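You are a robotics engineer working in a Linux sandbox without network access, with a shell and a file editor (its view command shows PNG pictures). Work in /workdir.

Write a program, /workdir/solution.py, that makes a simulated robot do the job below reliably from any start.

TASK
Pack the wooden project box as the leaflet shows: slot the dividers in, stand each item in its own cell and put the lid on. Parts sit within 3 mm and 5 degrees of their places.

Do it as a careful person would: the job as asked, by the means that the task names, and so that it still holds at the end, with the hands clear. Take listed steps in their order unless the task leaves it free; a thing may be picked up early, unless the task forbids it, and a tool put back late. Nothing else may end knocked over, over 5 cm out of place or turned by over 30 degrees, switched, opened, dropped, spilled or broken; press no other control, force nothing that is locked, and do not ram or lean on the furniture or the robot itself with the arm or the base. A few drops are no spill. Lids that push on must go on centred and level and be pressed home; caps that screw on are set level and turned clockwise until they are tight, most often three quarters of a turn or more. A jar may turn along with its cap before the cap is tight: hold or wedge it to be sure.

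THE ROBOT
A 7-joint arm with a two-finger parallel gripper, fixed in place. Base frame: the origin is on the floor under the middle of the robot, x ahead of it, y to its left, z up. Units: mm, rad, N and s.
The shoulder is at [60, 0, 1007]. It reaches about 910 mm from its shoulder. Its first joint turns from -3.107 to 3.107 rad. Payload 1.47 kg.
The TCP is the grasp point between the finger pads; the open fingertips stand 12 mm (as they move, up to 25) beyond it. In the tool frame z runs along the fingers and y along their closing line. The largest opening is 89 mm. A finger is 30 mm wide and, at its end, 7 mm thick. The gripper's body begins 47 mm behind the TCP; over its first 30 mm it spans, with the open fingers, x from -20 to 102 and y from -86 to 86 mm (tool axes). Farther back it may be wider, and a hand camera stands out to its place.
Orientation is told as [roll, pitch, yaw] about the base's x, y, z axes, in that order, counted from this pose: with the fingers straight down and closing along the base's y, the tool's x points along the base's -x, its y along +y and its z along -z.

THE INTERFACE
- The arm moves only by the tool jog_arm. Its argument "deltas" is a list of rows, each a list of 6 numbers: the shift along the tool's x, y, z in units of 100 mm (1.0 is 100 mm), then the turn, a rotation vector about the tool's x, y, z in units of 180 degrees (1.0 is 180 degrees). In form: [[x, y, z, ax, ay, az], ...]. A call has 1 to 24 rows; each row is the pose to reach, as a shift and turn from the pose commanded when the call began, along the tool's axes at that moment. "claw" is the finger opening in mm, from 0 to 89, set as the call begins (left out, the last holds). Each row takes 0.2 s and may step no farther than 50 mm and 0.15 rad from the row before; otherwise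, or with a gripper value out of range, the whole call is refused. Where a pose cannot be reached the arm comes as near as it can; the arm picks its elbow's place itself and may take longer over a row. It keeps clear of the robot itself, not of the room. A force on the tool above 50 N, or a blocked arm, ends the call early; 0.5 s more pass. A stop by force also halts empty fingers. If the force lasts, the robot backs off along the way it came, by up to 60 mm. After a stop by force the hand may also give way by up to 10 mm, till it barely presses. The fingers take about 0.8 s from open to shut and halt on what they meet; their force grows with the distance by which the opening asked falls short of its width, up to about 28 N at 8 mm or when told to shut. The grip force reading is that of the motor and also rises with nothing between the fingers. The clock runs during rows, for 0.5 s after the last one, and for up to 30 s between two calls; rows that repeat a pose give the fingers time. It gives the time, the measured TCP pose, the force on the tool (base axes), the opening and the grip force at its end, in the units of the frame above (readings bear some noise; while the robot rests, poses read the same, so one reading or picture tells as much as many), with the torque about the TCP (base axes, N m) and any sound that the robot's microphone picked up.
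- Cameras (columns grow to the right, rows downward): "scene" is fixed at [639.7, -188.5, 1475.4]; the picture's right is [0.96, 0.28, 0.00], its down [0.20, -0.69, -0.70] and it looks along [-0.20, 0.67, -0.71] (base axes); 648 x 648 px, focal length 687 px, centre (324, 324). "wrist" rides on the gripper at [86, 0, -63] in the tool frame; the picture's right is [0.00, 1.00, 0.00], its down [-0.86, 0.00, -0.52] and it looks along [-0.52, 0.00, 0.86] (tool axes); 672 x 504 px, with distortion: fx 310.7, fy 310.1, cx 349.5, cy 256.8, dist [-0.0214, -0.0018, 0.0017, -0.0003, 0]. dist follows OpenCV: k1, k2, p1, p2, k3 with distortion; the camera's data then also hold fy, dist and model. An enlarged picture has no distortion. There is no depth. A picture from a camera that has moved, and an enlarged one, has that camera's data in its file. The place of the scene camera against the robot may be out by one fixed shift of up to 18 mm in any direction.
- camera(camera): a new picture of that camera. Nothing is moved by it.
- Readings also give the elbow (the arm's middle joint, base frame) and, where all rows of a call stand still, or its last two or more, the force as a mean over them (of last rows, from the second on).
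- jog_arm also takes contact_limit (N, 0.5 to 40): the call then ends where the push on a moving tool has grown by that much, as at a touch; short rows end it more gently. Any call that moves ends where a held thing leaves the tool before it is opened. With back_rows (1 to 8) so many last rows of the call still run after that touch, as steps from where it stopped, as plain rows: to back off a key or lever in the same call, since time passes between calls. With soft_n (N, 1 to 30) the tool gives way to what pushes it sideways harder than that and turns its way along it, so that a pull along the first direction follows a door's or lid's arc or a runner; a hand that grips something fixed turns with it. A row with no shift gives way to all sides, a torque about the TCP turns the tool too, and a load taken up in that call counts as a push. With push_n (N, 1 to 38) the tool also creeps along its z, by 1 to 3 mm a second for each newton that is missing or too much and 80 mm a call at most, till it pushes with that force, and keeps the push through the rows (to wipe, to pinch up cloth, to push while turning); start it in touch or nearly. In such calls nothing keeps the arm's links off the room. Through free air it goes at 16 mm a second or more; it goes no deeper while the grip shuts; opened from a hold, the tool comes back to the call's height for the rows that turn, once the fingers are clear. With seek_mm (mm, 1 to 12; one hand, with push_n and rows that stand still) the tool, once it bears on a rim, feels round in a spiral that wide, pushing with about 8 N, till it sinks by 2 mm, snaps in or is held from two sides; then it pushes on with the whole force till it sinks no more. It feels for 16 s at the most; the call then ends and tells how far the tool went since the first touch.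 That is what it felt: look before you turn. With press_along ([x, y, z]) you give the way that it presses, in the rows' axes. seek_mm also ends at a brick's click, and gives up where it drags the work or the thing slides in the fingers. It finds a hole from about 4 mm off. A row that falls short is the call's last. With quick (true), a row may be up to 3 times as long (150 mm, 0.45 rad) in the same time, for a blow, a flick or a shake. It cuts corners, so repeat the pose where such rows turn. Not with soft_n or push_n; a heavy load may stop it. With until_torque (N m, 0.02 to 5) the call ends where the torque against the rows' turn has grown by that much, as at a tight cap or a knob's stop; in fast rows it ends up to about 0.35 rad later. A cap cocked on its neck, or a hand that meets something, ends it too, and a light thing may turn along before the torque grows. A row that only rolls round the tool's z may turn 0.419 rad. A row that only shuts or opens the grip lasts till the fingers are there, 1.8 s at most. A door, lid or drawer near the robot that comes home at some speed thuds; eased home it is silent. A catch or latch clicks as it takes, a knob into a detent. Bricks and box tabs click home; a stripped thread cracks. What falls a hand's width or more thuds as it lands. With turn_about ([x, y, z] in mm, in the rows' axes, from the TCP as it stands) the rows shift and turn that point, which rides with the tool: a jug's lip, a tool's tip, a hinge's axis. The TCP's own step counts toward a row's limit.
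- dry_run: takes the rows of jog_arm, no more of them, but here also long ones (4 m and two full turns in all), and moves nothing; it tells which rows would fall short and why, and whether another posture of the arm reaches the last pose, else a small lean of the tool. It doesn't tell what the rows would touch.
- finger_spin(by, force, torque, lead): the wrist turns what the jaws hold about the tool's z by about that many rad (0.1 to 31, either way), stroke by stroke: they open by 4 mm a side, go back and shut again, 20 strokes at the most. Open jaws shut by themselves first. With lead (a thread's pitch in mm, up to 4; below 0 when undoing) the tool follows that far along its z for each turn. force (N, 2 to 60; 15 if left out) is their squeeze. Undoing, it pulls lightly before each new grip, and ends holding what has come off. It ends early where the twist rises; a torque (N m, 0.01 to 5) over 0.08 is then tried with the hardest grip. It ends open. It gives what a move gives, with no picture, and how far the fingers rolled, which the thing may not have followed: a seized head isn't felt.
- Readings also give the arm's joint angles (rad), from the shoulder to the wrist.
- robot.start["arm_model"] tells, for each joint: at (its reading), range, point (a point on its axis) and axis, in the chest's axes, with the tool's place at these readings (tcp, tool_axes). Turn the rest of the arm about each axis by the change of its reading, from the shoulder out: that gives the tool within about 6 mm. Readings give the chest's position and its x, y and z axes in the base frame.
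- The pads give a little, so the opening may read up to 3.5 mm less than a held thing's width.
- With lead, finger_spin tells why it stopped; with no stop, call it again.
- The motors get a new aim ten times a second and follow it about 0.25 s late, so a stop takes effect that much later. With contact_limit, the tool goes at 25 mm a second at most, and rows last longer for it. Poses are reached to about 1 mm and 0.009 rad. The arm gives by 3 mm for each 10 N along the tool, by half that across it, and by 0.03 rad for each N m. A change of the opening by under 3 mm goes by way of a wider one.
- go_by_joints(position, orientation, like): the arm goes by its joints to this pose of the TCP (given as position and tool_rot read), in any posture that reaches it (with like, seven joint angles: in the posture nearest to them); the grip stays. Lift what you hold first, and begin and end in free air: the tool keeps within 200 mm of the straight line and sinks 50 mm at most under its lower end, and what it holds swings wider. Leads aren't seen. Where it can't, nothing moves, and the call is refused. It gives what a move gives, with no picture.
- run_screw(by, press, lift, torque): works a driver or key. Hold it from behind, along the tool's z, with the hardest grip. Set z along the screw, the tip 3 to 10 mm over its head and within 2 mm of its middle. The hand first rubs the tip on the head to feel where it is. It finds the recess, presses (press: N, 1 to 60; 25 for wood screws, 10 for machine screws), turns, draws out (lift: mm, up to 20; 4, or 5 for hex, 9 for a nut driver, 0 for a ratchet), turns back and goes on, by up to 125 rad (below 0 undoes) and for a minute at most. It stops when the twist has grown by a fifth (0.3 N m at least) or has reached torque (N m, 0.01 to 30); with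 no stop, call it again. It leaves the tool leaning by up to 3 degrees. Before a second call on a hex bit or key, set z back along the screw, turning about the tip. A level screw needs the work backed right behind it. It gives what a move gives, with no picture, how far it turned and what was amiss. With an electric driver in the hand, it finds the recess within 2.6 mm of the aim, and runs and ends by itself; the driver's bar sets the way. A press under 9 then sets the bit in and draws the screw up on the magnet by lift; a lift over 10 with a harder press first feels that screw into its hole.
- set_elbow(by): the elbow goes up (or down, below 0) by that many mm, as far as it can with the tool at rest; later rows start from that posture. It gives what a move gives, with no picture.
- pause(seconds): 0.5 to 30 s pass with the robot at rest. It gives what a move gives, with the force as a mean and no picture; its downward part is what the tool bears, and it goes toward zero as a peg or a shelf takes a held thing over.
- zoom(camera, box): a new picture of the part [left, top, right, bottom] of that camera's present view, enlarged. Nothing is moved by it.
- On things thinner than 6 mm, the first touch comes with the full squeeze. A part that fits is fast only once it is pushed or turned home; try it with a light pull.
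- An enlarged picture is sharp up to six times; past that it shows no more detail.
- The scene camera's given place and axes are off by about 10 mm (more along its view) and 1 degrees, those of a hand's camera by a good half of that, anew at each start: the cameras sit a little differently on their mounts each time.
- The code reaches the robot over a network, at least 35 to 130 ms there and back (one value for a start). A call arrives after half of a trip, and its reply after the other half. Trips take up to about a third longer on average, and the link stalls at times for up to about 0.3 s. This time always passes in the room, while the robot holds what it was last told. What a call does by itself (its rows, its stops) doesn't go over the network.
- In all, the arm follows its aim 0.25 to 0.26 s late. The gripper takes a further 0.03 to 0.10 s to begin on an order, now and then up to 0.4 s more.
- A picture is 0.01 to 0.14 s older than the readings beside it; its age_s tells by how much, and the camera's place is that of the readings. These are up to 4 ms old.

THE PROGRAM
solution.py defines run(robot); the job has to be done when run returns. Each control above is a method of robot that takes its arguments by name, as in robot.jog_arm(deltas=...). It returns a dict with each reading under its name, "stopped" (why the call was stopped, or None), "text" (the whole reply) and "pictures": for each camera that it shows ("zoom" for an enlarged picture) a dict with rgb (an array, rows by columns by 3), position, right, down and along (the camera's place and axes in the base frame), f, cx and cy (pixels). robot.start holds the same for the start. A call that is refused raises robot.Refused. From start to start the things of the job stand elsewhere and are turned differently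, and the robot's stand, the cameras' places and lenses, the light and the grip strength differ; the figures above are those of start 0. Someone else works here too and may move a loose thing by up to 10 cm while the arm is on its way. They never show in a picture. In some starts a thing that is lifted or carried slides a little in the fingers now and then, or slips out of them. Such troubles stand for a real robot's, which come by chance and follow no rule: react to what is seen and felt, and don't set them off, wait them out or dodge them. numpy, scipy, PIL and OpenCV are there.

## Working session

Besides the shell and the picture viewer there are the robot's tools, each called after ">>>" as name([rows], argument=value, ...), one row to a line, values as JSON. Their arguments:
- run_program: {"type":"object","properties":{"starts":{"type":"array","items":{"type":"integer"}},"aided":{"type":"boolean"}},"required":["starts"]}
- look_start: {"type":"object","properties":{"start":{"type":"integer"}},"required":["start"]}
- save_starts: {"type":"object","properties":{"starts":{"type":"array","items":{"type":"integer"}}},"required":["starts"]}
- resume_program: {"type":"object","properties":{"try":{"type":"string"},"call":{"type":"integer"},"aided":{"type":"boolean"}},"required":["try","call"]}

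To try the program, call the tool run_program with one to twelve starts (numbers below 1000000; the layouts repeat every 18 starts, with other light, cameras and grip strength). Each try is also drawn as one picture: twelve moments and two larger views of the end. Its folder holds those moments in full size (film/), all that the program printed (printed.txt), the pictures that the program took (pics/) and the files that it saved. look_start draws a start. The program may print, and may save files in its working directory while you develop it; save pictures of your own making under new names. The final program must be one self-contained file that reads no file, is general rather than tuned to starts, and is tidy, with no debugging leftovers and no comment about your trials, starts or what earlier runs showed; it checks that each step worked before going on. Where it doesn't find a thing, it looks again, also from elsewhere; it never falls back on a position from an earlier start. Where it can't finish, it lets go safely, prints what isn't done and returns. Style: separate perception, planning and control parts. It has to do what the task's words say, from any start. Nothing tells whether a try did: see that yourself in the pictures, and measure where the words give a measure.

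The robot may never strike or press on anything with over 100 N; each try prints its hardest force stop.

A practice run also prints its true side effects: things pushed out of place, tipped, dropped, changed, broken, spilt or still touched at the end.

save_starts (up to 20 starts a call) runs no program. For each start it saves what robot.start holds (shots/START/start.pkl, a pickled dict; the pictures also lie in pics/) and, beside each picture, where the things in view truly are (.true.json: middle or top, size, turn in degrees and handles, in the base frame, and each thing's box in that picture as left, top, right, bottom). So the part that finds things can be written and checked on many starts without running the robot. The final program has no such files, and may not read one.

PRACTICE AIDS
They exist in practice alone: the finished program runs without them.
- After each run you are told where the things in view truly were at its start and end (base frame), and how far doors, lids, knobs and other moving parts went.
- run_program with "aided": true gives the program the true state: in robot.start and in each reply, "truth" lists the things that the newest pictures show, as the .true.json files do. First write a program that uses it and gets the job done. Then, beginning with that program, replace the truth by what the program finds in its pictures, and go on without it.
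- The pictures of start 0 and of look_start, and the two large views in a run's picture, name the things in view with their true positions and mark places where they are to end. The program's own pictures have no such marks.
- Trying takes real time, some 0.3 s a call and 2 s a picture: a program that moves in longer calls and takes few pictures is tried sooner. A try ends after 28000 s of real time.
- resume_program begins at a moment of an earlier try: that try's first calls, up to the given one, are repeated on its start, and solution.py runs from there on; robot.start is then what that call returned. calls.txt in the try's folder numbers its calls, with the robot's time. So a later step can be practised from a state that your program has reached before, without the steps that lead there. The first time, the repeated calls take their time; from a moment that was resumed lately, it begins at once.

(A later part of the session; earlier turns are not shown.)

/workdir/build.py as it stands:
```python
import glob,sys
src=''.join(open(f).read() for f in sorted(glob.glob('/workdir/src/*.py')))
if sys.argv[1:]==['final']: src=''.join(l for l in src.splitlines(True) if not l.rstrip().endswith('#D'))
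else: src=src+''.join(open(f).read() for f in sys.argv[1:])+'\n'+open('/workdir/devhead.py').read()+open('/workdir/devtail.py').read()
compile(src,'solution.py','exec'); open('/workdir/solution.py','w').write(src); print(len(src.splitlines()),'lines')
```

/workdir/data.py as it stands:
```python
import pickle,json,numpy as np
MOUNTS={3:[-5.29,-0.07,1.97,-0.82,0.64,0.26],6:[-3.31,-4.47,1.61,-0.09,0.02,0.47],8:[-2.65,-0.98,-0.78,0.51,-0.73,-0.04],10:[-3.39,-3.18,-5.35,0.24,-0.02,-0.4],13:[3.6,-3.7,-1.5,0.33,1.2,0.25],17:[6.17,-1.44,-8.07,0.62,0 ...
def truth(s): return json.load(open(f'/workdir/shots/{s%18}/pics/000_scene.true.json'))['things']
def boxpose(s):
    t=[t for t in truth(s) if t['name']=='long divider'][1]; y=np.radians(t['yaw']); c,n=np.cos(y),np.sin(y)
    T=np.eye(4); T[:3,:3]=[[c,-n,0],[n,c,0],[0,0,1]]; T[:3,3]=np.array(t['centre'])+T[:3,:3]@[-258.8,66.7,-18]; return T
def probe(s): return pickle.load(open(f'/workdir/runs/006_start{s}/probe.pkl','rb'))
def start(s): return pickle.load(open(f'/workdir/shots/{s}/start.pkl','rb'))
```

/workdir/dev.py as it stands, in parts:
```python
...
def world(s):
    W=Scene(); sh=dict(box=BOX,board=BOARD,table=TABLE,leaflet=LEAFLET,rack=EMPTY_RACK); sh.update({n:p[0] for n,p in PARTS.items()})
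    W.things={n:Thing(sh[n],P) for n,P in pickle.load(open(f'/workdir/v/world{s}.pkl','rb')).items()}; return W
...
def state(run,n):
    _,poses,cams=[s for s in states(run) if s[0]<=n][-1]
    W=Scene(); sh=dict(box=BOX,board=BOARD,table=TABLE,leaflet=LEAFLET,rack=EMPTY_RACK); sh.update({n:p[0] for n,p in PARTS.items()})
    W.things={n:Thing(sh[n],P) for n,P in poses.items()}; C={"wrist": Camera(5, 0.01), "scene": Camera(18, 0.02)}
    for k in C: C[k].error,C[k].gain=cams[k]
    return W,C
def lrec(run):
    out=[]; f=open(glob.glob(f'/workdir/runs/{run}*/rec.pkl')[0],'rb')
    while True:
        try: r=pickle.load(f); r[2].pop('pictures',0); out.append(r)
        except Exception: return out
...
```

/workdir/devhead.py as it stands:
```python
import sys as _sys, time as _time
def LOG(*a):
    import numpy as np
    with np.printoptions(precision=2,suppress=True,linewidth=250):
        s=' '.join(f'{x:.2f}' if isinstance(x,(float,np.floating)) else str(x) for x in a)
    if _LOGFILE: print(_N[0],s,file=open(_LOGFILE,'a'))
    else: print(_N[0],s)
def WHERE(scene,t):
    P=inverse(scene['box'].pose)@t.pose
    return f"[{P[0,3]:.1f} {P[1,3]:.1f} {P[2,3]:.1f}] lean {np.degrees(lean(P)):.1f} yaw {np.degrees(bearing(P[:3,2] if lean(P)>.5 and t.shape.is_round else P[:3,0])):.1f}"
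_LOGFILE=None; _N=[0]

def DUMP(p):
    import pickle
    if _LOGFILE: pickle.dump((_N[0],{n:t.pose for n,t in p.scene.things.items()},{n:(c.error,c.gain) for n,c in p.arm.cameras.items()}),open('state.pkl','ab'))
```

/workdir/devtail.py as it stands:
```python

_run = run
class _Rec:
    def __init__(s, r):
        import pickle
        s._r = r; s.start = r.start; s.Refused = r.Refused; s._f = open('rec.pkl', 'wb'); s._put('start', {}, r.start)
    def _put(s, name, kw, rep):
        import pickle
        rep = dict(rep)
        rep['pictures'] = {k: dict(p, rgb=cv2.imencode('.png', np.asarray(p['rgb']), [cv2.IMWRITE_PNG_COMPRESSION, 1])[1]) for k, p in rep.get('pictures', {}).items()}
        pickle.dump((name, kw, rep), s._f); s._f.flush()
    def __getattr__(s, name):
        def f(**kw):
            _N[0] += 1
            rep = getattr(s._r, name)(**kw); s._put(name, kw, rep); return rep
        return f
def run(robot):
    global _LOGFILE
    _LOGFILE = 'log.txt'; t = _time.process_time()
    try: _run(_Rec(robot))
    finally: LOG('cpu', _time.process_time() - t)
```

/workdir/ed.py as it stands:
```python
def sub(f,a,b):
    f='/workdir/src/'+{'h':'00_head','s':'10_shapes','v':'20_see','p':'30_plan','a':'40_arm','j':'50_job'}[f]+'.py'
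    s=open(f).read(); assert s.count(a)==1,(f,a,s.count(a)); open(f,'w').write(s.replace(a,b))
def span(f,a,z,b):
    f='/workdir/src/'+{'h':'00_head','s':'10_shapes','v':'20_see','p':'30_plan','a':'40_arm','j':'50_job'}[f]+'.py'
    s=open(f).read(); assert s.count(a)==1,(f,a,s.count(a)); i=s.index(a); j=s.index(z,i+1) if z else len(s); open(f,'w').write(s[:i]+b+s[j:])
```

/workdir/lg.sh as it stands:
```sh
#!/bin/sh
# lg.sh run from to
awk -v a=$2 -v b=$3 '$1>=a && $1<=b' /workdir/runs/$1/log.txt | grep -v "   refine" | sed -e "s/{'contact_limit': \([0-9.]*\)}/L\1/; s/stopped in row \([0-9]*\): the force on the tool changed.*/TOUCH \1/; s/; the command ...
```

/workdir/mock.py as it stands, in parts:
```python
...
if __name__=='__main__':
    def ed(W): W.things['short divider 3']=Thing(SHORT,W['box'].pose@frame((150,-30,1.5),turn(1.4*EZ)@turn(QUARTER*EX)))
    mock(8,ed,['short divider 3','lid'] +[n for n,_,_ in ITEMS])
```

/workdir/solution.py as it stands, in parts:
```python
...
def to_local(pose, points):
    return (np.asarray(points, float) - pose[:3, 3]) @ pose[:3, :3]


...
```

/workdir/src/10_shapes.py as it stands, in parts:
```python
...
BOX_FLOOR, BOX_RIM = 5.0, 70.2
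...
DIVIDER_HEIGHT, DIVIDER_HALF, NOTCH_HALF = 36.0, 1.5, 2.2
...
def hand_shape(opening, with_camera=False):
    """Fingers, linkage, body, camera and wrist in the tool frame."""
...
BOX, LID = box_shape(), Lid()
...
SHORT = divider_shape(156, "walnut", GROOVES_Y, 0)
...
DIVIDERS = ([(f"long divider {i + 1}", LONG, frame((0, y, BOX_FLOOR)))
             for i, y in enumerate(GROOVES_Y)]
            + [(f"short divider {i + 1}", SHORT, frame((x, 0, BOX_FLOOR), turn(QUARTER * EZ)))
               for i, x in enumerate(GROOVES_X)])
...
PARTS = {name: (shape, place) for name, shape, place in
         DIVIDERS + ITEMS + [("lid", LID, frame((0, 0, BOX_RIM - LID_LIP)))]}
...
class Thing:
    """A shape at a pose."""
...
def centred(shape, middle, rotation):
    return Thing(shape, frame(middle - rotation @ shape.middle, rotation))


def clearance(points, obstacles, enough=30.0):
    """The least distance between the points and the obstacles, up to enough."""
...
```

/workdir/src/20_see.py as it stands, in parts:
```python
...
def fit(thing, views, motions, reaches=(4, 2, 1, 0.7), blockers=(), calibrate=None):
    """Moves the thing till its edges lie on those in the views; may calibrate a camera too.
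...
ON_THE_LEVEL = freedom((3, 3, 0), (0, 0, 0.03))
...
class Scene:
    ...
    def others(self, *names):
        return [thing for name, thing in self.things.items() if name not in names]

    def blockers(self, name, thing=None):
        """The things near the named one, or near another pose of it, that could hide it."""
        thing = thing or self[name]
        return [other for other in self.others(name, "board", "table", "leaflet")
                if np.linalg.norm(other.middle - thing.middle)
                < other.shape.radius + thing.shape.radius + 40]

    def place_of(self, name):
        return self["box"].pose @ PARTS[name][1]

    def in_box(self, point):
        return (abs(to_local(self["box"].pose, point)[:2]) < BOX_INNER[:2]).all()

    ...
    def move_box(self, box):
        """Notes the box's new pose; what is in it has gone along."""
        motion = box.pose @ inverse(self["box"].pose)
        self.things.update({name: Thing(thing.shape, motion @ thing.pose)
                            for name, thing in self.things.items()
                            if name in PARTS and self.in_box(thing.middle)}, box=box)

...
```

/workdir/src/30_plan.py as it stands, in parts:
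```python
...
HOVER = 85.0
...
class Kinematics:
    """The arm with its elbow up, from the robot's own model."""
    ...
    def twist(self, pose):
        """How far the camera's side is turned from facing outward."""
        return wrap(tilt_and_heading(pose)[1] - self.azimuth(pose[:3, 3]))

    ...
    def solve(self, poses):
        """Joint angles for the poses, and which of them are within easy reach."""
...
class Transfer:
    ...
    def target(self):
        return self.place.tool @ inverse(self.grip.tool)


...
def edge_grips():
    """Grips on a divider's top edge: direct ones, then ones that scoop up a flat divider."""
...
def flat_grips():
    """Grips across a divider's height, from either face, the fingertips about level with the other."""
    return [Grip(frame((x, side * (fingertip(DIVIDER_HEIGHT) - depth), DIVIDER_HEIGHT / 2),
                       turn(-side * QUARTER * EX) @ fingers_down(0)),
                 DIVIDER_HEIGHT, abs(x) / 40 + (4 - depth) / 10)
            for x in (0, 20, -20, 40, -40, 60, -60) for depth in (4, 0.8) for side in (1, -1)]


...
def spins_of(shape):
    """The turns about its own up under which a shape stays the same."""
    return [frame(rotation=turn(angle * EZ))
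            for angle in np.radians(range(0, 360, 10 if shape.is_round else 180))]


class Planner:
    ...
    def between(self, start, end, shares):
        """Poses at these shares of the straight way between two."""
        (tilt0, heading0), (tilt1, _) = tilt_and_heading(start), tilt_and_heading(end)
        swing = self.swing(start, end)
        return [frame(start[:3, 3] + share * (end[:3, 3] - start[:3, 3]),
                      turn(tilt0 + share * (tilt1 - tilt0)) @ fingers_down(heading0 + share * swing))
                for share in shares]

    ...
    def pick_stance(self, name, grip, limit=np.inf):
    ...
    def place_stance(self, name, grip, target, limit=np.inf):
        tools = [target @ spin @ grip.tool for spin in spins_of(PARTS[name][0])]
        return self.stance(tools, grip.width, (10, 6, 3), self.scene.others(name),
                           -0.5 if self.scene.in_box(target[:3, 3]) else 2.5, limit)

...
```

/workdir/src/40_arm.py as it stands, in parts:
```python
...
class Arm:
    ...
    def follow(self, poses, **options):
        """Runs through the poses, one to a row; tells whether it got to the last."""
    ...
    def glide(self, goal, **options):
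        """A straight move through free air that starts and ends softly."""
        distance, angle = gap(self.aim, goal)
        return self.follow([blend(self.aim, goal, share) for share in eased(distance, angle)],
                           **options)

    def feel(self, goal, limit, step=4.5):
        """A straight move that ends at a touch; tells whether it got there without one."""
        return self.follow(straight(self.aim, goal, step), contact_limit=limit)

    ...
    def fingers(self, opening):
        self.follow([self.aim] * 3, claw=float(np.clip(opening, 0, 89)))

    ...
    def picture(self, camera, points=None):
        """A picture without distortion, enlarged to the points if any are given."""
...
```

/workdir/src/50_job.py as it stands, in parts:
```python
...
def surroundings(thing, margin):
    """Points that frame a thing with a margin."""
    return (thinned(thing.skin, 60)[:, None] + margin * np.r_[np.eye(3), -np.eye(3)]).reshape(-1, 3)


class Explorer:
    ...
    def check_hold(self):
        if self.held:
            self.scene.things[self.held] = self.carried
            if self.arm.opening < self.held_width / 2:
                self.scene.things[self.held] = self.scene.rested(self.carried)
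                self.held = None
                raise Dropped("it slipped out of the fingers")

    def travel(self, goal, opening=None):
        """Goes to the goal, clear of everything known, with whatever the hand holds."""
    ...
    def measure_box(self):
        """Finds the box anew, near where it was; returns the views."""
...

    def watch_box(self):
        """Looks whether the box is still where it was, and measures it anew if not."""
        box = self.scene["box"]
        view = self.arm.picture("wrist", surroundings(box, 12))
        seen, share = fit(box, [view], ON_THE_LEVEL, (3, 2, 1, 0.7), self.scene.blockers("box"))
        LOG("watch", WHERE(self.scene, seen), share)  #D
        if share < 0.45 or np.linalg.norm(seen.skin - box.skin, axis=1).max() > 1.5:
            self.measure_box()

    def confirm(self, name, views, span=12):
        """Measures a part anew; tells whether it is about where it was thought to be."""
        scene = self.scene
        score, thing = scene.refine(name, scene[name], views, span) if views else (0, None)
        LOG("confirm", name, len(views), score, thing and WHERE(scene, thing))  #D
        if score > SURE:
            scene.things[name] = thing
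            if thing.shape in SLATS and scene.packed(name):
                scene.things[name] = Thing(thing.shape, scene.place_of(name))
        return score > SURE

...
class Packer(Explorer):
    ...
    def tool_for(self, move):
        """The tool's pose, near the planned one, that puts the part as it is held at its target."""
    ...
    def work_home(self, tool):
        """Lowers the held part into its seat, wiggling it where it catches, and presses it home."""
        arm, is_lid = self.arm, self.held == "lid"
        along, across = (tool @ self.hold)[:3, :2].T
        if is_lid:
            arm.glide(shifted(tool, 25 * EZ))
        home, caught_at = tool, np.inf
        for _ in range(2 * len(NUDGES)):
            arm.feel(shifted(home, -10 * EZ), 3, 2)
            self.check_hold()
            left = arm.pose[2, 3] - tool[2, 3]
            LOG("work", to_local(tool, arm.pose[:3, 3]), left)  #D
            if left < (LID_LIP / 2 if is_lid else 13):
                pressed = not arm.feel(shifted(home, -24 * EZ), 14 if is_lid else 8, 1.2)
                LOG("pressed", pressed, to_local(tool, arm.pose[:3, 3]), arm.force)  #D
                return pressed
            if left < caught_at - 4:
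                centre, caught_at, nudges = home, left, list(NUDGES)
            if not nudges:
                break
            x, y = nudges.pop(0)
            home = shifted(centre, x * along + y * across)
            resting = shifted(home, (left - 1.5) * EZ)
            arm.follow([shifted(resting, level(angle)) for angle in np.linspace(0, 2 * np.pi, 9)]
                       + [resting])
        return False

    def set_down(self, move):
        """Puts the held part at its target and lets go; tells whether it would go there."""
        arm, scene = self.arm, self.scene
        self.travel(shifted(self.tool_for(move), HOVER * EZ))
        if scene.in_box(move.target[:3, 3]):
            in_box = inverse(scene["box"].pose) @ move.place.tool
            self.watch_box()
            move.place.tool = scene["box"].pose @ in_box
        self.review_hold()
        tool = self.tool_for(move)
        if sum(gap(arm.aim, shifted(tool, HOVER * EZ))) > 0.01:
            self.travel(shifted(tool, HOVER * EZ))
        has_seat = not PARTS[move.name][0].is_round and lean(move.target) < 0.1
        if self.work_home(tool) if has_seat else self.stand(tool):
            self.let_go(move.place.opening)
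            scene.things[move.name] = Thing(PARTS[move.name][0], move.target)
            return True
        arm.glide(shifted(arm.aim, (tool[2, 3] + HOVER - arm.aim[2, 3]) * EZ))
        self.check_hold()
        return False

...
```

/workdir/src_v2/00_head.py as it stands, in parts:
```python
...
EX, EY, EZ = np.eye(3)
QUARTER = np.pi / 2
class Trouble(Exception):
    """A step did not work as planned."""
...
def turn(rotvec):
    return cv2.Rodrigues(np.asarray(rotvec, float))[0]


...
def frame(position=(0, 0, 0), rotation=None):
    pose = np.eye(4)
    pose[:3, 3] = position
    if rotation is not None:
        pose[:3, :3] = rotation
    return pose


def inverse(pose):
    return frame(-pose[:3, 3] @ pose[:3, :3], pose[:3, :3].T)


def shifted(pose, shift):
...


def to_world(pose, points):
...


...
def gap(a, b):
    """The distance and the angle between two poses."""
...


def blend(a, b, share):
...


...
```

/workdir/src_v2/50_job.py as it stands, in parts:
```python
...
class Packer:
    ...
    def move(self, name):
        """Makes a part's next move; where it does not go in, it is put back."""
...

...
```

```bash
cd /workdir && cat > k.py <<'E'
from dev import *
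W=world(8); P=Planner(Kinematics(start(8)),W); n='short divider 3'
for m,_,_ in DIVIDERS: W.things[m]=Thing(PARTS[m][0],W.place_of(m))
box=W['box'].pose
for x in (150,180):
  W.things[n]=Thing(SHORT,box@frame((x,-130,1.5),turn(1.4*EZ)@turn(QUARTER*EX)))
  print([P.pick_stance(n,g) is not None for g in flat_grips()[:4]])
for side in (1,-1):
    pose=box @ centred(SHORT, np.array([-side * 14, 0, BOX_RIM + DIVIDER_HALF]),turn(side * QUARTER * EY) @ turn(QUARTER * EZ)).pose
    W.things[n]=Thing(SHORT,pose)
    print('place',[P.place_stance(n,g,pose) is not None for g in flat_grips()[:4]])
    for g in edge_grips()[-2:]:
      for sp in spins_of(SHORT):
        T=pose@sp@g.scoop
        if T[2,2]<0: print(side,(inverse(box)@T)[:3,3],P.arm.twist(T),P.arm.solve([T]),clearance(to_world(T,hand_shape(30,True).skin),W.others(n)),clearance(to_world(T,hand_shape(3).skin),W.others(n)))
E
python3 k.py
```

```text
[False, False, False, False]
[False, False, True, True]
place [True, True, True, True]
1 [ 8.77 -0.   76.47] 0.36356830652666705 (array([[ 0.18,  1.14,  0.  ,  0.79,  0.63,  1.7 , -0.68]]), array([ True])) 5.421029446634461 12.023472780248465
1 [ 8.77 -0.   76.47] -2.778024347063126 (array([[0.18, 1.14, 0.  , 0.79, 0.63, 1.7 , 2.46]]), array([ True])) 5.421029446634461 12.023472780248465
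place [True, True, True, True]
-1 [-8.77 -0.   76.47] -2.8046313481764327 (array([[ 0.68,  0.65,  0.  ,  1.69, -0.99,  0.99,  3.68]]), array([False])) 5.42102944663443 12.02347278024847
-1 [-8.77 -0.   76.47] 0.33696130541336045 (array([[ 0.68,  0.65,  0.  ,  1.69, -0.99,  0.99,  0.54]]), array([ True])) 5.42102944663443 12.02347278024847
```

```bash
cd /workdir && sed -i 's/frame((150,-30,1.5)/frame((180,-130,1.5)/' mock.py && python3 mock.py 2>&1 | cut -c1-130 | sed -n '1,3p;14,30p'
```

```text
move short divider 3 w 36.0 tilt 0.0 0.0 cost 1.153985975335025 to [-32.0 -0.0 71.7] lean 90.0 yaw 90.0
move short divider 3 w 3.0 tilt 45.00000000000001 0.0 cost 6.152441546660778 to [52.0 0.0 5.0] lean 0.0 yaw 90.0
move red bottle w 23.2 tilt 0.0 0.0 cost 1.4452837975194812 to [-78.0 50.0 5.0] lean 0.0 yaw 50.0
move leather stamp w 17.6 tilt 0.0 0.0 cost 1.3935496808583392 to [78.0 -50.0 5.0] lean 0.0 yaw 90.0
move lid w 23.0 tilt 20.00000000000001 19.999999999999993 cost 0.9719554382931307 to [0.0 0.0 65.2] lean 0.0 yaw -0.0
undone []
```

>>> run_program(starts=[20,24])

```text
start 20: the program ran to its end; ended at 707 s after 334 calls; force stops 0; side effects: none; picture: runs/011_start20/film.png
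truly, at the start (base frame, mm): long divider middle [525.0, 151.0, 767.0], turned -45.0 degrees; long divider middle [547.0, 172.0, 767.0], turned -45.0 degrees; short divider middle [460.0, 85.0, 767.0], turned -45.0 degrees; short divider middle [482.0, 107.0, 767.0], turned -45.0 degrees; short divider middle [503.0, 129.0, 767.0], turned -45.0 degrees; small dye bottle middle [322.0, 211.0, 778.0], turned 103.0 degrees; small dye bottle middle [90.0, 702.0, 769.0], turned 52.0 degrees; small dye bottle middle [177.0, 556.0, 778.0], turned -14.0 degrees; small dye bottle middle [350.0, 593.0, 778.0], turned 7.0 degrees; waxed thread spool middle [234.0, 674.0, 777.0], turned 71.0 degrees; waxed thread spool middle [58.0, 441.0, 777.0], turned -50.0 degrees; waxed thread spool middle [21.0, 523.0, 777.0], turned -11.0 degrees; waxed thread spool middle [127.0, 488.0, 777.0], turned 110.0 degrees; edge slicker middle [2.0, 595.0, 769.0], turned -75.0 degrees; beeswax stick middle [195.0, 463.0, 776.0], turned -96.0 degrees; rivet tin middle [260.0, 347.0, 776.0], turned 133.0 degrees
truly, at the end (base frame, mm): long divider middle [393.0, 385.0, 772.0], turned 135.0 degrees; long divider middle [429.0, 421.0, 772.0], turned 135.0 degrees; short divider middle [448.0, 366.0, 772.0], turned 45.0 degrees; short divider middle [411.0, 403.0, 772.0], turned 45.0 degrees; short divider middle [374.0, 440.0, 772.0], turned 45.0 degrees; small dye bottle middle [392.0, 492.0, 783.0], turned 148.0 degrees; small dye bottle middle [428.0, 456.0, 783.0], turned 7.0 degrees; small dye bottle middle [465.0, 420.0, 783.0], turned -49.0 degrees; small dye bottle middle [501.0, 383.0, 783.0], turned -48.0 degrees; waxed thread spool middle [356.0, 458.0, 782.0], turned 116.0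 degrees; waxed thread spool middle [393.0, 421.0, 782.0], turned -45.0 degrees; waxed thread spool middle [428.0, 384.0, 782.0], turned -6.0 degrees; waxed thread spool middle [465.0, 348.0, 782.0], turned -15.0 degrees; edge slicker middle [320.0, 423.0, 783.0], turned -130.0 degrees; beeswax stick middle [357.0, 386.0, 781.0], turned -121.0 degrees; rivet tin middle [394.0, 349.0, 781.0], turned 118.0 degrees
The box is packed and its lid is on.

start 24: the program ran to its end; ended at 963 s after 455 calls; force stops 0; side effects: none; picture: runs/011_start24/film.png
truly, at the start (base frame, mm): long divider middle [596.0, 221.0, 767.0], turned -45.0 degrees; long divider middle [618.0, 243.0, 767.0], turned -45.0 degrees; short divider middle [530.0, 155.0, 767.0], turned -45.0 degrees; short divider middle [552.0, 177.0, 767.0], turned -45.0 degrees; short divider middle [574.0, 199.0, 767.0], turned -45.0 degrees; small dye bottle middle [314.0, 704.0, 778.0], turned 64.0 degrees; small dye bottle middle [92.0, 715.0, 769.0], turned 31.0 degrees; small dye bottle middle [232.0, 502.0, 778.0], turned 111.0 degrees; small dye bottle middle [280.0, 761.0, 778.0], turned -34.0 degrees; waxed thread spool middle [351.0, 662.0, 777.0], turned 139.0 degrees; waxed thread spool middle [151.0, 551.0, 777.0], turned -168.0 degrees; waxed thread spool middle [194.0, 816.0, 757.0], turned 43.0 degrees; waxed thread spool middle [267.0, 379.0, 777.0], turned 161.0 degrees; edge slicker middle [255.0, 442.0, 778.0], turned 138.0 degrees; beeswax stick middle [218.0, 587.0, 776.0], turned 12.0 degrees; rivet tin middle [298.0, 623.0, 776.0], turned 110.0 degrees
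truly, at the end (base frame, mm): long divider middle [463.0, 458.0, 772.0], turned 135.0 degrees; long divider middle [499.0, 493.0, 772.0], turned 135.0 degrees; short divider middle [518.0, 439.0, 772.0], turned 45.0 degrees; short divider middle [481.0, 476.0, 772.0], turned 45.0 degrees; short divider middle [445.0, 513.0, 772.0], turned 45.0 degrees; small dye bottle middle [460.0, 565.0, 783.0], turned 38.0 degrees; small dye bottle middle [497.0, 529.0, 783.0], turned -26.0 degrees; small dye bottle middle [533.0, 492.0, 783.0], turned 90.0 degrees; small dye bottle middle [570.0, 456.0, 783.0], turned -69.0 degrees; waxed thread spool middle [426.0, 530.0, 782.0], turned -166.0 degrees; waxed thread spool middle [462.0, 495.0, 782.0], turned -152.0 degrees; waxed thread spool middle [499.0, 456.0, 782.0], turned 51.0 degrees; waxed thread spool middle [535.0, 421.0, 782.0], turned 66.0 degrees; edge slicker middle [389.0, 496.0, 783.0], turned 113.0 degrees; beeswax stick middle [426.0, 458.0, 781.0], turned -16.0 degrees; rivet tin middle [463.0, 422.0, 781.0], turned 84.0 degrees
blue bottle: it slipped out of the fingers
rivet tin: it is not where it was
The box is packed and its lid is on.
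```

View /workdir/runs/011_start24/film.png

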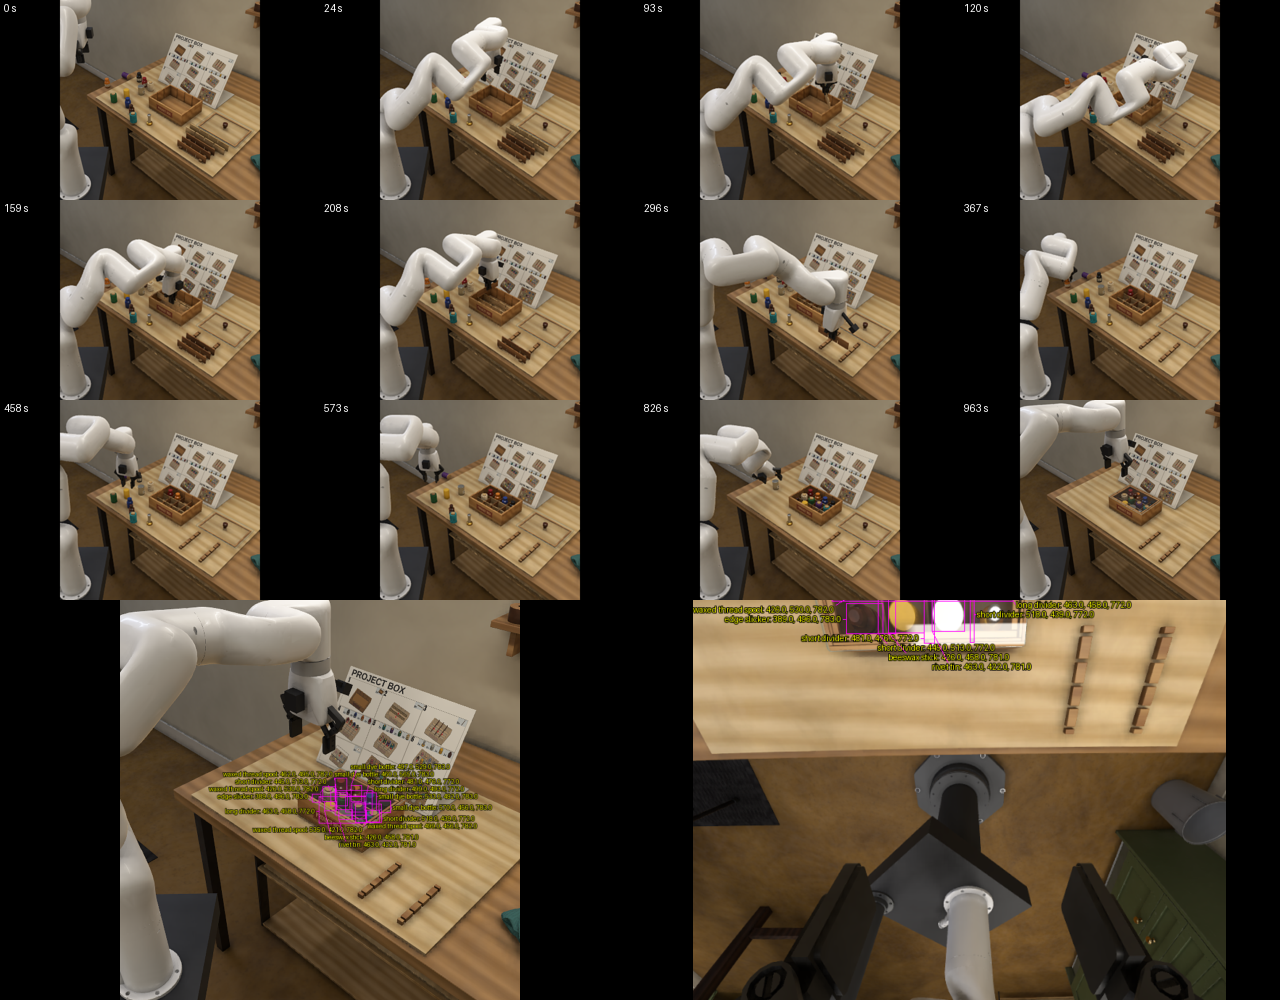

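```bash
cd /workdir; for s in 20 24; do echo == $s; grep -E "watch|box again" runs/011_start$s/log.txt | sed 's/lean 0.0 yaw//; s/ watch//; s/ -\?0.0\]/]/' | tr '\n' ';'; echo; grep -E " (work|pressed|hold)" runs/011_start$s/log.txt | awk '{if($2=="work") printf "%s ", $NF; else if($2=="pressed") printf "P| "; else print}' ; echo; grep -c posture runs/011_start$s/log.txt; tail -1 runs/011_start$s/log.txt; done
```

```text
== 20
39 [0.3 -0.1]  -0.0 0.91;64 [0.1 0.1]  -0.0 0.92;86 [0.3 0.1]  -0.1 0.91;105 [0.0 -0.1]  -0.1 0.90;124 [0.1 0.1]  -0.1 0.89;141 [0.2 0.1]  -0.1 0.86;160 [-0.1 0.4]  -0.1 0.89;173 [0.1 0.5]  -0.1 0.86;186 [-0.2 0.2]  -0.0 0.91;199 [0.5 0.4]  -0.2 0.87;212 [0.8 0.5]  -0.3 0.91;225 [0.5 0.3]  -0.2 0.91;240 [0.5 0.1]  -0.2 0.90;253 [0.5 0.0]  -0.2 0.92;267 [0.4 -0.0]  -0.3 0.90;281 [0.5 0.0]  -0.3 0.86;295 [0.6 0.0]  -0.3 0.89;306 box again [0.7 0.2]  0.2 [411.36 402.93 749.1 ] 0.74;323 [0.3 -0.2]  0.0 0.80;
63.80 0.10 P| -0.30 P| 3.70 P| 0.00 P| 0.00 P| 320 hold lid 0.37 moved 0.73 [-0.48  0.08  0.34] [-0.07  0.02 -0.02]
324 hold lid 0.41 moved 1.12 [ 0.59  0.3  -0.57] [ 0.02 -0.11 -0.09]
0.00 P| 
1
334 cpu 88.88
== 24
37 [0.2 -0.1]  0.0 0.92;63 [-0.0 0.6]  0.0 0.92;89 [-0.9 0.4]  -0.0 0.91;108 [-1.0 -0.2]  0.0 0.90;132 [-0.5 0.9]  0.0 0.88;153 [-0.4 0.9]  0.0 0.91;167 [-1.4 1.1]  0.1 0.89;173 box again [-0.1 -0.1]  -0.3 [480.39 475.61 749.57] 0.61;190 [-0.3 0.0]  0.1 0.93;219 [-0.0 0.2]  0.0 0.86;249 [-0.0 0.0]  0.1 0.91;262 [0.0 0.3]  0.0 0.82;275 [0.3 0.1]  0.1 0.91;327 [0.2 0.1]  0.1 0.88;341 [-0.1 0.5]  0.0 0.91;358 [-0.2 0.2]  0.0 0.91;371 [-0.1 0.1]  0.1 0.92;399 [-0.0 0.2]  0.0 0.90;414 [-0.1 0.3]  0.0 0.86;423 box again [0.5 0.4]  -0.1 [480.49 475.57 749.57] 0.82;444 [0.0 0.4]  -0.0 0.73;
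64.60 -0.20 P| 35.60 29.80 -0.20 P| 0.10 P| 56.00 40.90 12.40 P| 64.70 0.00 P| 441 hold lid 0.48 moved 0.95 [-0.37 -0.12  0.38] [ 0.05 -0.2   0.02]
445 hold lid 0.45 moved 0.76 [ 0.39  0.1  -0.01] [-0.01  0.06  0.15]
-0.40 P| 
3
455 cpu 147.81
```

```bash
cd /workdir && cp solution.py v/good_011.py && cat > k.py <<'E'
from dev import *
for s in (20,24):
    R=lrec(f'011_start{s}'); K=Kinematics(R[0][2]); W,_=state(f'011_start{s}',60)
    A=[(to_local(W['box'].pose,r[2]['elbow']),n,r[2]['time_s'],np.array(r[2]['joint angles']),to_local(W['box'].pose,r[2]['position'])) for n,r in enumerate(R) if 'elbow' in r[2]]
    for a in sorted(A,key=lambda a:a[0][2])[:3]+[a for a in A if 118<a[2]<122 and s==24]: print(s,*a)
print(K.points)
E
python3 k.py; sh lg.sh 011_start24 108 118
```

```text
20 [-138.84 -315.49  356.6 ] 156 340.7 [ 1.43  1.06  0.21  0.89 -0.2   1.22  0.03] [-438.2   -14.66   62.3 ]
20 [-138.84 -315.49  356.6 ] 157 342.2 [ 1.43  1.06  0.21  0.89 -0.2   1.22  0.03] [-438.13  -14.73   62.  ]
20 [-143.5  -323.55  362.  ] 158 344.0 [ 1.45  1.03  0.22  0.68 -0.19  1.44  0.01] [-438.41  -14.87  147.7 ]
24 [-116.24 -379.45  295.43] 289 630.8 [ 1.31  1.26  0.16  0.77 -0.01  0.65 -1.16] [-429.36   32.71   26.53]
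24 [-116.24 -379.45  295.43] 290 632.2 [ 1.31  1.26  0.16  0.77 -0.01  0.65 -1.16] [-429.29   32.64   26.43]
24 [-118.99 -387.73  326.43] 228 487.4 [ 1.39  1.17 -0.19  0.86  0.19  0.77  0.01] [-345.02   55.18   38.23]
24 [ 151.32 -374.31  354.03] 47 120.0 [ 0.21  1.15  1.01  0.81 -0.32  1.53 -1.47] [ 43.83  35.73 169.03]
[[  60.1    0.1 1007. ]
 [  60.1    0.1 1007. ]
 [  58.2  -70.2 1291.4]
 [  59.5  -19.3 1304. ]
 [  68.3  328.  1355.2]
 [  68.3  328.  1355.2]
 [  70.2  404.  1258.2]]
108 watch [-1.0 -0.2 0.0] lean 0.0 yaw 0.0 0.90
109 jog 253.30 24 L3 [481.1 474.2 851.1] err [0.4 0. 0.1] [-1. -1. 1.] F [-0.4 0.7 -0.2] [0.03, 0.01, 0.01] w 2.80 25.10 TOUCH 16
109 work [0.21 0.3 -56.] 56.00
110 jog 255.80 10 [481.1 473.9 849.2] err [0.4 -0.3 -0.4] [0. -0. 1.] F [-1.2 1.5 -0.1] [0.0, 0.01, 0.0] w 2.80 24.80 
111 jog 258.30 24 L3 [480.4 474. 836.] err [-0.3 -0.2 0.1] [-1. -1. 1.] F [-1. -0.4 -0.2] [0.0, 0.01, -0.02] w 2.80 24.90 TOUCH 9
111 work [-0.4 -0.05 -40.9] 40.90
112 jog 260.80 10 [480.6 474.1 835.6] err [-0.1 -0.1 1.1] [-1. -1. 1.] F [0.1 0.3 -0.4] [-0.01, -0.01, -0.01] w 2.80 25.20 
113 jog 264.60 24 L3 [481.6 474.4 807.5] err [0.9 0.2 0.1] [-1. -1. 1.] F [0. 0. 0.4] [0.0, 0.02, -0.02] w 2.80 24.80 TOUCH 16
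113 work [0.79 0.51 -12.4] 12.40
114 jog 268.30 24 L8 [481.3 474.9 794.9] err [0.6 0.7 -0.] [-1. -1. 1.] F [0.2 0.3 0.] [0.05, -0.05, -0.02] w 2.80 25.10 TOUCH 16
114 pressed True [0.96 -0.05 0.2] [0.2 0.3 0.]
115 jog 269.70 3 [480.2 475. 795.1] err [-0.5 0.8 0.2] [-1. -1. 1.] F [0.09 0.05 -0.01] [-0.01, 0.05, 0.01] w 12.80 0.10 
116 jog 271.40 6 [481. 474.4 881.] err [0.3 0.2 1.1] [-1. -1. 1.] F [-0.9 0.4 0.6] [-0.01, -0.01, -0.01] w 12.80 0.10 
117 jog 274.20 11 [423.4 474.5 892.5] err [1. -0.1 -0.9] [-1. -0. 3.] F [-0.1 0.1 0.2] [0.01, 0.03, 0.03] w 88.40 0.20 
```

```bash
cd /workdir && python3 - <<'E'
from ed import *
span('j','    def watch_box','    def confirm','''    def watch_box(self):
        """Follows small shifts of the box from where the hand is; after large ones, looks round."""
        box = self.scene["box"]
        view = self.arm.picture("wrist", surroundings(box, 12))
        seen, share = fit(box, [view], ON_THE_LEVEL, (3, 2, 1, 0.7), self.scene.blockers("box"))
        LOG("watch", WHERE(self.scene, seen), share)  #D
        if share > 0.6 and np.linalg.norm(seen.skin - box.skin, axis=1).max() < 3:
            self.scene.move_box(Thing(BOX, blend(box.pose, seen.pose, 0.7)))
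        else:
            self.measure_box()

''')
sub('j','''        if sum(gap(arm.aim, shifted(tool, HOVER * EZ))) > 0.01:''','''        if np.greater(gap(arm.aim, shifted(tool, HOVER * EZ)), (0.2, 0.002)).any():''')
sub('j','arm.feel(shifted(home, -10 * EZ), 3, 2)','arm.feel(shifted(home, -10 * EZ), 4, 2)')
E
cat > x2.py <<'E'

_set_down=Packer.set_down; _pack=Packer.pack; _done=set(); _rng=[]
def _sd(self,move):
    arm=self.arm
    if not _rng: _rng.append(np.random.default_rng(SEED+int(abs(arm.robot.start["pictures"]["scene"]["position"][0])*100)))
    r=_rng[0]
    if move.name in DROPS and move.name not in _done and self.scene.in_box(move.target[:3,3]):
        _done.add(move.name); f=min(1,r.uniform(*FRAC))
        self.travel(shifted(self.plan.between(arm.aim,shifted(self.tool_for(move),HOVER*EZ),[f])[0],2*EZ))
        LOG("DROP",move.name,f,WHERE(self.scene,self.carried)); print("DROP",move.name,round(f,2))
        arm.follow([shifted(arm.aim,k*r.normal(size=3)*(1,1,0)) for k in (1,2,3)],claw=arm.opening+10)
        if PARTS[move.name][0] is not None: arm.glide(shifted(arm.aim,30*EZ))
        arm.fingers(0); self.check_hold()
    return _set_down(self,move)
def _pk(self,name):
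    if name==STOP: raise Trouble("end of test")
    _pack(self,name)
Packer.set_down=_sd; Packer.pack=_pk
E
echo 'DROPS=[n for n,_,_ in DIVIDERS]; STOP="red bottle"; SEED=0; FRAC=(0.05,1.0)' > x3.py; python3 build.py x2.py x3.py
```

```text
2116 lines
```

>>> run_program(starts=[1,2,4,5,7], aided=true)

```text
start 1: the program ran to its end; ended at 368 s after 178 calls; force stops 0; side effects: none; picture: runs/012_start1/film.png
truly, at the start (base frame, mm): long divider middle [528.0, -65.0, 767.0], turned -90.0 degrees; long divider middle [559.0, -65.0, 767.0], turned -90.0 degrees; short divider middle [435.0, -65.0, 767.0], turned -90.0 degrees; short divider middle [466.0, -65.0, 767.0], turned -90.0 degrees; short divider middle [497.0, -65.0, 767.0], turned -90.0 degrees; small dye bottle middle [490.0, 100.0, 778.0], turned 171.0 degrees; small dye bottle middle [489.0, 611.0, 769.0], turned -135.0 degrees; small dye bottle middle [453.0, 181.0, 778.0], turned 38.0 degrees; small dye bottle middle [607.0, 426.0, 778.0], turned -98.0 degrees; waxed thread spool middle [567.0, 640.0, 768.0], turned -24.0 degrees; waxed thread spool middle [503.0, 412.0, 777.0], turned -99.0 degrees; waxed thread spool middle [701.0, 461.0, 777.0], turned -162.0 degrees; waxed thread spool middle [406.0, 268.0, 777.0], turned 66.0 degrees; edge slicker middle [468.0, 249.0, 778.0], turned -150.0 degrees; beeswax stick middle [433.0, 417.0, 776.0], turned -35.0 degrees; rivet tin middle [660.0, 525.0, 776.0], turned -22.0 degrees
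truly, at the end (base frame, mm): long divider middle [528.0, -65.0, 767.0], turned -90.0 degrees; long divider middle [625.0, 212.0, 821.0], turned 0.0 degrees; short divider middle [435.0, -65.0, 767.0], turned -90.0 degrees; short divider middle [466.0, -65.0, 767.0], turned -90.0 degrees; short divider middle [497.0, -65.0, 767.0], turned -90.0 degrees; small dye bottle middle [490.0, 100.0, 778.0], turned 171.0 degrees; small dye bottle middle [489.0, 611.0, 769.0], turned -135.0 degrees; small dye bottle middle [453.0, 181.0, 778.0], turned 38.0 degrees; small dye bottle middle [607.0, 426.0, 778.0], turned -98.0 degrees; waxed thread spool middle [567.0, 640.0, 768.0], turned -24.0 degrees; waxed thread spool middle [503.0, 412.0, 777.0], turned -99.0 degrees; waxed thread spool middle [701.0, 461.0, 777.0], turned -163.0 degrees; waxed thread spool middle [406.0, 268.0, 777.0], turned 66.0 degrees; edge slicker middle [468.0, 249.0, 778.0], turned -150.0 degrees; beeswax stick middle [433.0, 417.0, 776.0], turned -35.0 degrees; rivet tin middle [660.0, 525.0, 776.0], turned -22.0 degrees
DROP long divider 1 0.69
long divider 1: it slipped out of the fingers
long divider 1: the fingers met something
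long divider 1: the fingers met something
long divider 1: the fingers met something
long divider 1: the fingers met something
long divider 1: the fingers met something
long divider 1: the fingers met something
Stopped: it could not be put in its place
Not done: long divider 1, long divider 2, short divider 1, short divider 2, short divider 3, red bottle, orange bottle, blue bottle, black bottle, cream spool, green spool, purple spool, teal spool, edge slicker, beeswax stick, rivet tin, leather stamp, lid

start 2: the program ran to its end; ended at 369 s after 180 calls; force stops 0; side effects: none; picture: runs/012_start2/film.png
truly, at the start (base frame, mm): long divider middle [525.0, 151.0, 767.0], turned -45.0 degrees; long divider middle [547.0, 172.0, 767.0], turned -45.0 degrees; short divider middle [460.0, 85.0, 767.0], turned -45.0 degrees; short divider middle [482.0, 107.0, 767.0], turned -45.0 degrees; short divider middle [503.0, 129.0, 767.0], turned -45.0 degrees; small dye bottle middle [322.0, 211.0, 778.0], turned 103.0 degrees; small dye bottle middle [90.0, 702.0, 769.0], turned 52.0 degrees; small dye bottle middle [177.0, 556.0, 778.0], turned -14.0 degrees; small dye bottle middle [350.0, 593.0, 778.0], turned 7.0 degrees; waxed thread spool middle [234.0, 674.0, 777.0], turned 71.0 degrees; waxed thread spool middle [58.0, 441.0, 777.0], turned -50.0 degrees; waxed thread spool middle [21.0, 523.0, 777.0], turned -11.0 degrees; waxed thread spool middle [127.0, 488.0, 777.0], turned 110.0 degrees; edge slicker middle [2.0, 595.0, 769.0], turned -75.0 degrees; beeswax stick middle [195.0, 463.0, 776.0], turned -96.0 degrees; rivet tin middle [260.0, 347.0, 776.0], turned 133.0 degrees
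truly, at the end (base frame, mm): long divider middle [525.0, 150.0, 767.0], turned -45.0 degrees; long divider middle [442.0, 372.0, 821.0], turned 45.0 degrees; short divider middle [460.0, 85.0, 767.0], turned -45.0 degrees; short divider middle [482.0, 107.0, 767.0], turned -45.0 degrees; short divider middle [503.0, 129.0, 767.0], turned -45.0 degrees; small dye bottle middle [322.0, 211.0, 778.0], turned 103.0 degrees; small dye bottle middle [177.0, 556.0, 778.0], turned -14.0 degrees; small dye bottle middle [350.0, 593.0, 778.0], turned 7.0 degrees; waxed thread spool middle [58.0, 441.0, 777.0], turned -50.0 degrees; waxed thread spool middle [21.0, 523.0, 777.0], turned -11.0 degrees; waxed thread spool middle [127.0, 488.0, 777.0], turned 110.0 degrees; edge slicker middle [2.0, 595.0, 769.0], turned -75.0 degrees; beeswax stick middle [195.0, 463.0, 776.0], turned -96.0 degrees; rivet tin middle [260.0, 347.0, 776.0], turned 133.0 degrees; short leather stamp middle [259.0, 527.0, 778.0], turned -123.0 degrees; clear box lid middle [681.0, 247.0, 767.0], turned -56.0 degrees
DROP long divider 1 0.72
long divider 1: it slipped out of the fingers
long divider 1: the fingers met something
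long divider 1: the fingers met something
long divider 1: the fingers did not close on it
long divider 1: the fingers met something
long divider 1: the fingers did not close on it
long divider 1: the fingers met something
long divider 1: the fingers met something
long divider 1: the fingers did not close on it
Stopped: it could not be put in its place
Not done: long divider 1, long divider 2, short divider 1, short divider 2, short divider 3, red bottle, orange bottle, blue bottle, black bottle, cream spool, green spool, purple spool, teal spool, edge slicker, beeswax stick, rivet tin, leather stamp, lid

start 4: the program ran to its end; ended at 695 s after 335 calls; force stops 0; side effects: none; picture: runs/012_start4/film.png
truly, at the start (base frame, mm): long divider middle [525.0, 80.0, 767.0], turned -45.0 degrees; long divider middle [547.0, 102.0, 767.0], turned -45.0 degrees; short divider middle [460.0, 14.0, 767.0], turned -45.0 degrees; short divider middle [482.0, 36.0, 767.0], turned -45.0 degrees; short divider middle [503.0, 58.0, 767.0], turned -45.0 degrees; small dye bottle middle [250.0, 261.0, 778.0], turned -92.0 degrees; small dye bottle middle [130.0, 659.0, 769.0], turned -44.0 degrees; small dye bottle middle [269.0, 177.0, 778.0], turned -168.0 degrees; small dye bottle middle [281.0, 514.0, 778.0], turned 166.0 degrees; waxed thread spool middle [337.0, 222.0, 777.0], turned 115.0 degrees; waxed thread spool middle [110.0, 484.0, 777.0], turned -128.0 degrees; waxed thread spool middle [165.0, 435.0, 777.0], turned -138.0 degrees; waxed thread spool middle [224.0, 605.0, 777.0], turned -98.0 degrees; edge slicker middle [73.0, 530.0, 778.0], turned 48.0 degrees; beeswax stick middle [-9.0, 513.0, 767.0], turned -53.0 degrees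; rivet tin middle [60.0, 590.0, 767.0], turned 54.0 degrees
truly, at the end (base frame, mm): long divider middle [392.0, 321.0, 772.0], turned -45.0 degrees; long divider middle [427.0, 357.0, 772.0], turned -45.0 degrees; short divider middle [460.0, 14.0, 767.0], turned -45.0 degrees; short divider middle [482.0, 36.0, 767.0], turned -45.0 degrees; short divider middle [468.0, 228.0, 812.0], turned -24.0 degrees; small dye bottle middle [250.0, 261.0, 778.0], turned -92.0 degrees; small dye bottle middle [130.0, 659.0, 769.0], turned -44.0 degrees; small dye bottle middle [269.0, 178.0, 778.0], turned -168.0 degrees; small dye bottle middle [281.0, 514.0, 778.0], turned 166.0 degrees; waxed thread spool middle [337.0, 222.0, 777.0], turned 115.0 degrees; waxed thread spool middle [110.0, 484.0, 777.0], turned -128.0 degrees; waxed thread spool middle [165.0, 435.0, 777.0], turned -138.0 degrees; waxed thread spool middle [224.0, 605.0, 777.0], turned -98.0 degrees; edge slicker middle [73.0, 530.0, 778.0], turned 48.0 degrees; beeswax stick middle [-9.0, 513.0, 767.0], turned -53.0 degrees; rivet tin middle [60.0, 590.0, 767.0], turned 54.0 degrees
DROP long divider 1 0.78
long divider 1: it slipped out of the fingers
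DROP long divider 2 0.47
long divider 2: it slipped out of the fingers
DROP short divider 1 0.14
short divider 1: it slipped out of the fingers
short divider 1: the fingers met something
short divider 1: the fingers met something
short divider 1: it slipped out of the fingers
Stopped: it was not found
Not done: short divider 1, short divider 2, short divider 3, red bottle, orange bottle, blue bottle, black bottle, cream spool, green spool, purple spool, teal spool, edge slicker, beeswax stick, rivet tin, leather stamp, lid

start 5: the program ran to its end; ended at 636 s after 316 calls; force stops 0; side effects: none; picture: runs/012_start5/film.png
truly, at the start (base frame, mm): long divider middle [561.0, 257.0, 767.0], turned -45.0 degrees; long divider middle [583.0, 278.0, 767.0], turned -45.0 degrees; short divider middle [495.0, 191.0, 767.0], turned -45.0 degrees; short divider middle [517.0, 213.0, 767.0], turned -45.0 degrees; short divider middle [539.0, 235.0, 767.0], turned -45.0 degrees; small dye bottle middle [197.0, 819.0, 778.0], turned -177.0 degrees; small dye bottle middle [132.0, 527.0, 778.0], turned -38.0 degrees; small dye bottle middle [370.0, 696.0, 778.0], turned 170.0 degrees; small dye bottle middle [9.0, 697.0, 769.0], turned -168.0 degrees; waxed thread spool middle [334.0, 628.0, 777.0], turned 25.0 degrees; waxed thread spool middle [228.0, 425.0, 777.0], turned 119.0 degrees; waxed thread spool middle [60.0, 636.0, 777.0], turned -61.0 degrees; waxed thread spool middle [265.0, 559.0, 777.0], turned -49.0 degrees; edge slicker middle [320.0, 445.0, 778.0], turned 48.0 degrees; beeswax stick middle [100.0, 564.0, 776.0], turned -125.0 degrees; rivet tin middle [289.0, 738.0, 776.0], turned 47.0 degrees
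truly, at the end (base frame, mm): long divider middle [512.0, 325.0, 759.0], turned 19.0 degrees; long divider middle [471.0, 473.0, 772.0], turned 122.0 degrees; short divider middle [495.0, 191.0, 767.0], turned -45.0 degrees; short divider middle [517.0, 213.0, 767.0], turned -45.0 degrees; short divider middle [539.0, 235.0, 767.0], turned -45.0 degrees; small dye bottle middle [197.0, 820.0, 778.0], turned -177.0 degrees; small dye bottle middle [132.0, 527.0, 778.0], turned -38.0 degrees; small dye bottle middle [370.0, 696.0, 778.0], turned 170.0 degrees; small dye bottle middle [9.0, 697.0, 769.0], turned -168.0 degrees; waxed thread spool middle [334.0, 628.0, 777.0], turned 25.0 degrees; waxed thread spool middle [228.0, 425.0, 777.0], turned 119.0 degrees; waxed thread spool middle [60.0, 636.0, 777.0], turned -61.0 degrees; waxed thread spool middle [265.0, 559.0, 777.0], turned -49.0 degrees; edge slicker middle [320.0, 445.0, 778.0], turned 48.0 degrees; beeswax stick middle [100.0, 564.0, 776.0], turned -125.0 degrees; rivet tin middle [289.0, 738.0, 776.0], turned 47.0 degrees
DROP long divider 1 0.83
long divider 1: it slipped out of the fingers
long divider 1: the fingers met something
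long divider 1: it met something on the way down
DROP long divider 2 0.36
long divider 2: it slipped out of the fingers
long divider 2: the hand cannot get at it
long divider 2: the hand cannot get at it
long divider 2: the hand cannot get at it
long divider 2: the hand cannot get at it
long divider 2: the hand cannot get at it
long divider 2: the hand cannot get at it
long divider 2: the hand cannot get at it
long divider 2: the hand cannot get at it
long divider 2: the hand cannot get at it
Stopped: it could not be put in its place
Not done: long divider 2, short divider 1, short divider 2, short divider 3, red bottle, orange bottle, blue bottle, black bottle, cream spool, green spool, purple spool, teal spool, edge slicker, beeswax stick, rivet tin, leather stamp, lid

start 7: the program ran to its end; ended at 406 s after 189 calls; force stops 0; side effects: none; picture: runs/012_start7/film.png
truly, at the start (base frame, mm): long divider middle [478.0, -115.0, 767.0], turned -90.0 degrees; long divider middle [509.0, -115.0, 767.0], turned -90.0 degrees; short divider middle [385.0, -115.0, 767.0], turned -90.0 degrees; short divider middle [416.0, -115.0, 767.0], turned -90.0 degrees; short divider middle [447.0, -115.0, 767.0], turned -90.0 degrees; small dye bottle middle [627.0, 438.0, 778.0], turned 63.0 degrees; small dye bottle middle [500.0, 489.0, 778.0], turned 112.0 degrees; small dye bottle middle [648.0, 319.0, 778.0], turned -23.0 degrees; small dye bottle middle [637.0, 539.0, 778.0], turned 64.0 degrees; waxed thread spool middle [374.0, 206.0, 777.0], turned 83.0 degrees; waxed thread spool middle [449.0, 188.0, 777.0], turned -64.0 degrees; waxed thread spool middle [409.0, 595.0, 768.0], turned 55.0 degrees; waxed thread spool middle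 [384.0, 87.0, 777.0], turned -86.0 degrees; edge slicker middle [503.0, 412.0, 778.0], turned 25.0 degrees; beeswax stick middle [570.0, 590.0, 767.0], turned -109.0 degrees; rivet tin middle [485.0, 581.0, 767.0], turned -136.0 degrees
truly, at the end (base frame, mm): long divider middle [478.0, -115.0, 767.0], turned -90.0 degrees; long divider middle [600.0, 145.0, 772.0], turned 90.0 degrees; short divider middle [385.0, -115.0, 767.0], turned -90.0 degrees; short divider middle [416.0, -115.0, 767.0], turned -90.0 degrees; short divider middle [447.0, -115.0, 767.0], turned -90.0 degrees; small dye bottle middle [627.0, 438.0, 778.0], turned 63.0 degrees; small dye bottle middle [500.0, 489.0, 778.0], turned 112.0 degrees; small dye bottle middle [648.0, 319.0, 778.0], turned -23.0 degrees; small dye bottle middle [637.0, 539.0, 778.0], turned 64.0 degrees; waxed thread spool middle [374.0, 206.0, 777.0], turned 83.0 degrees; waxed thread spool middle [449.0, 188.0, 777.0], turned -64.0 degrees; waxed thread spool middle [409.0, 595.0, 768.0], turned 55.0 degrees; waxed thread spool middle [384.0, 87.0, 777.0], turned -86.0 degrees; edge slicker middle [503.0, 412.0, 778.0], turned 25.0 degrees; beeswax stick middle [570.0, 590.0, 767.0], turned -109.0 degrees; rivet tin middle [485.0, 581.0, 767.0], turned -136.0 degrees
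DROP long divider 1 0.65
long divider 1: it slipped out of the fingers
long divider 1: it was not found
Stopped: it was not found
Not done: long divider 1, long divider 2, short divider 1, short divider 2, short divider 3, red bottle, orange bottle, blue bottle, black bottle, cream spool, green spool, purple spool, teal spool, edge slicker, beeswax stick, rivet tin, leather stamp, lid
```

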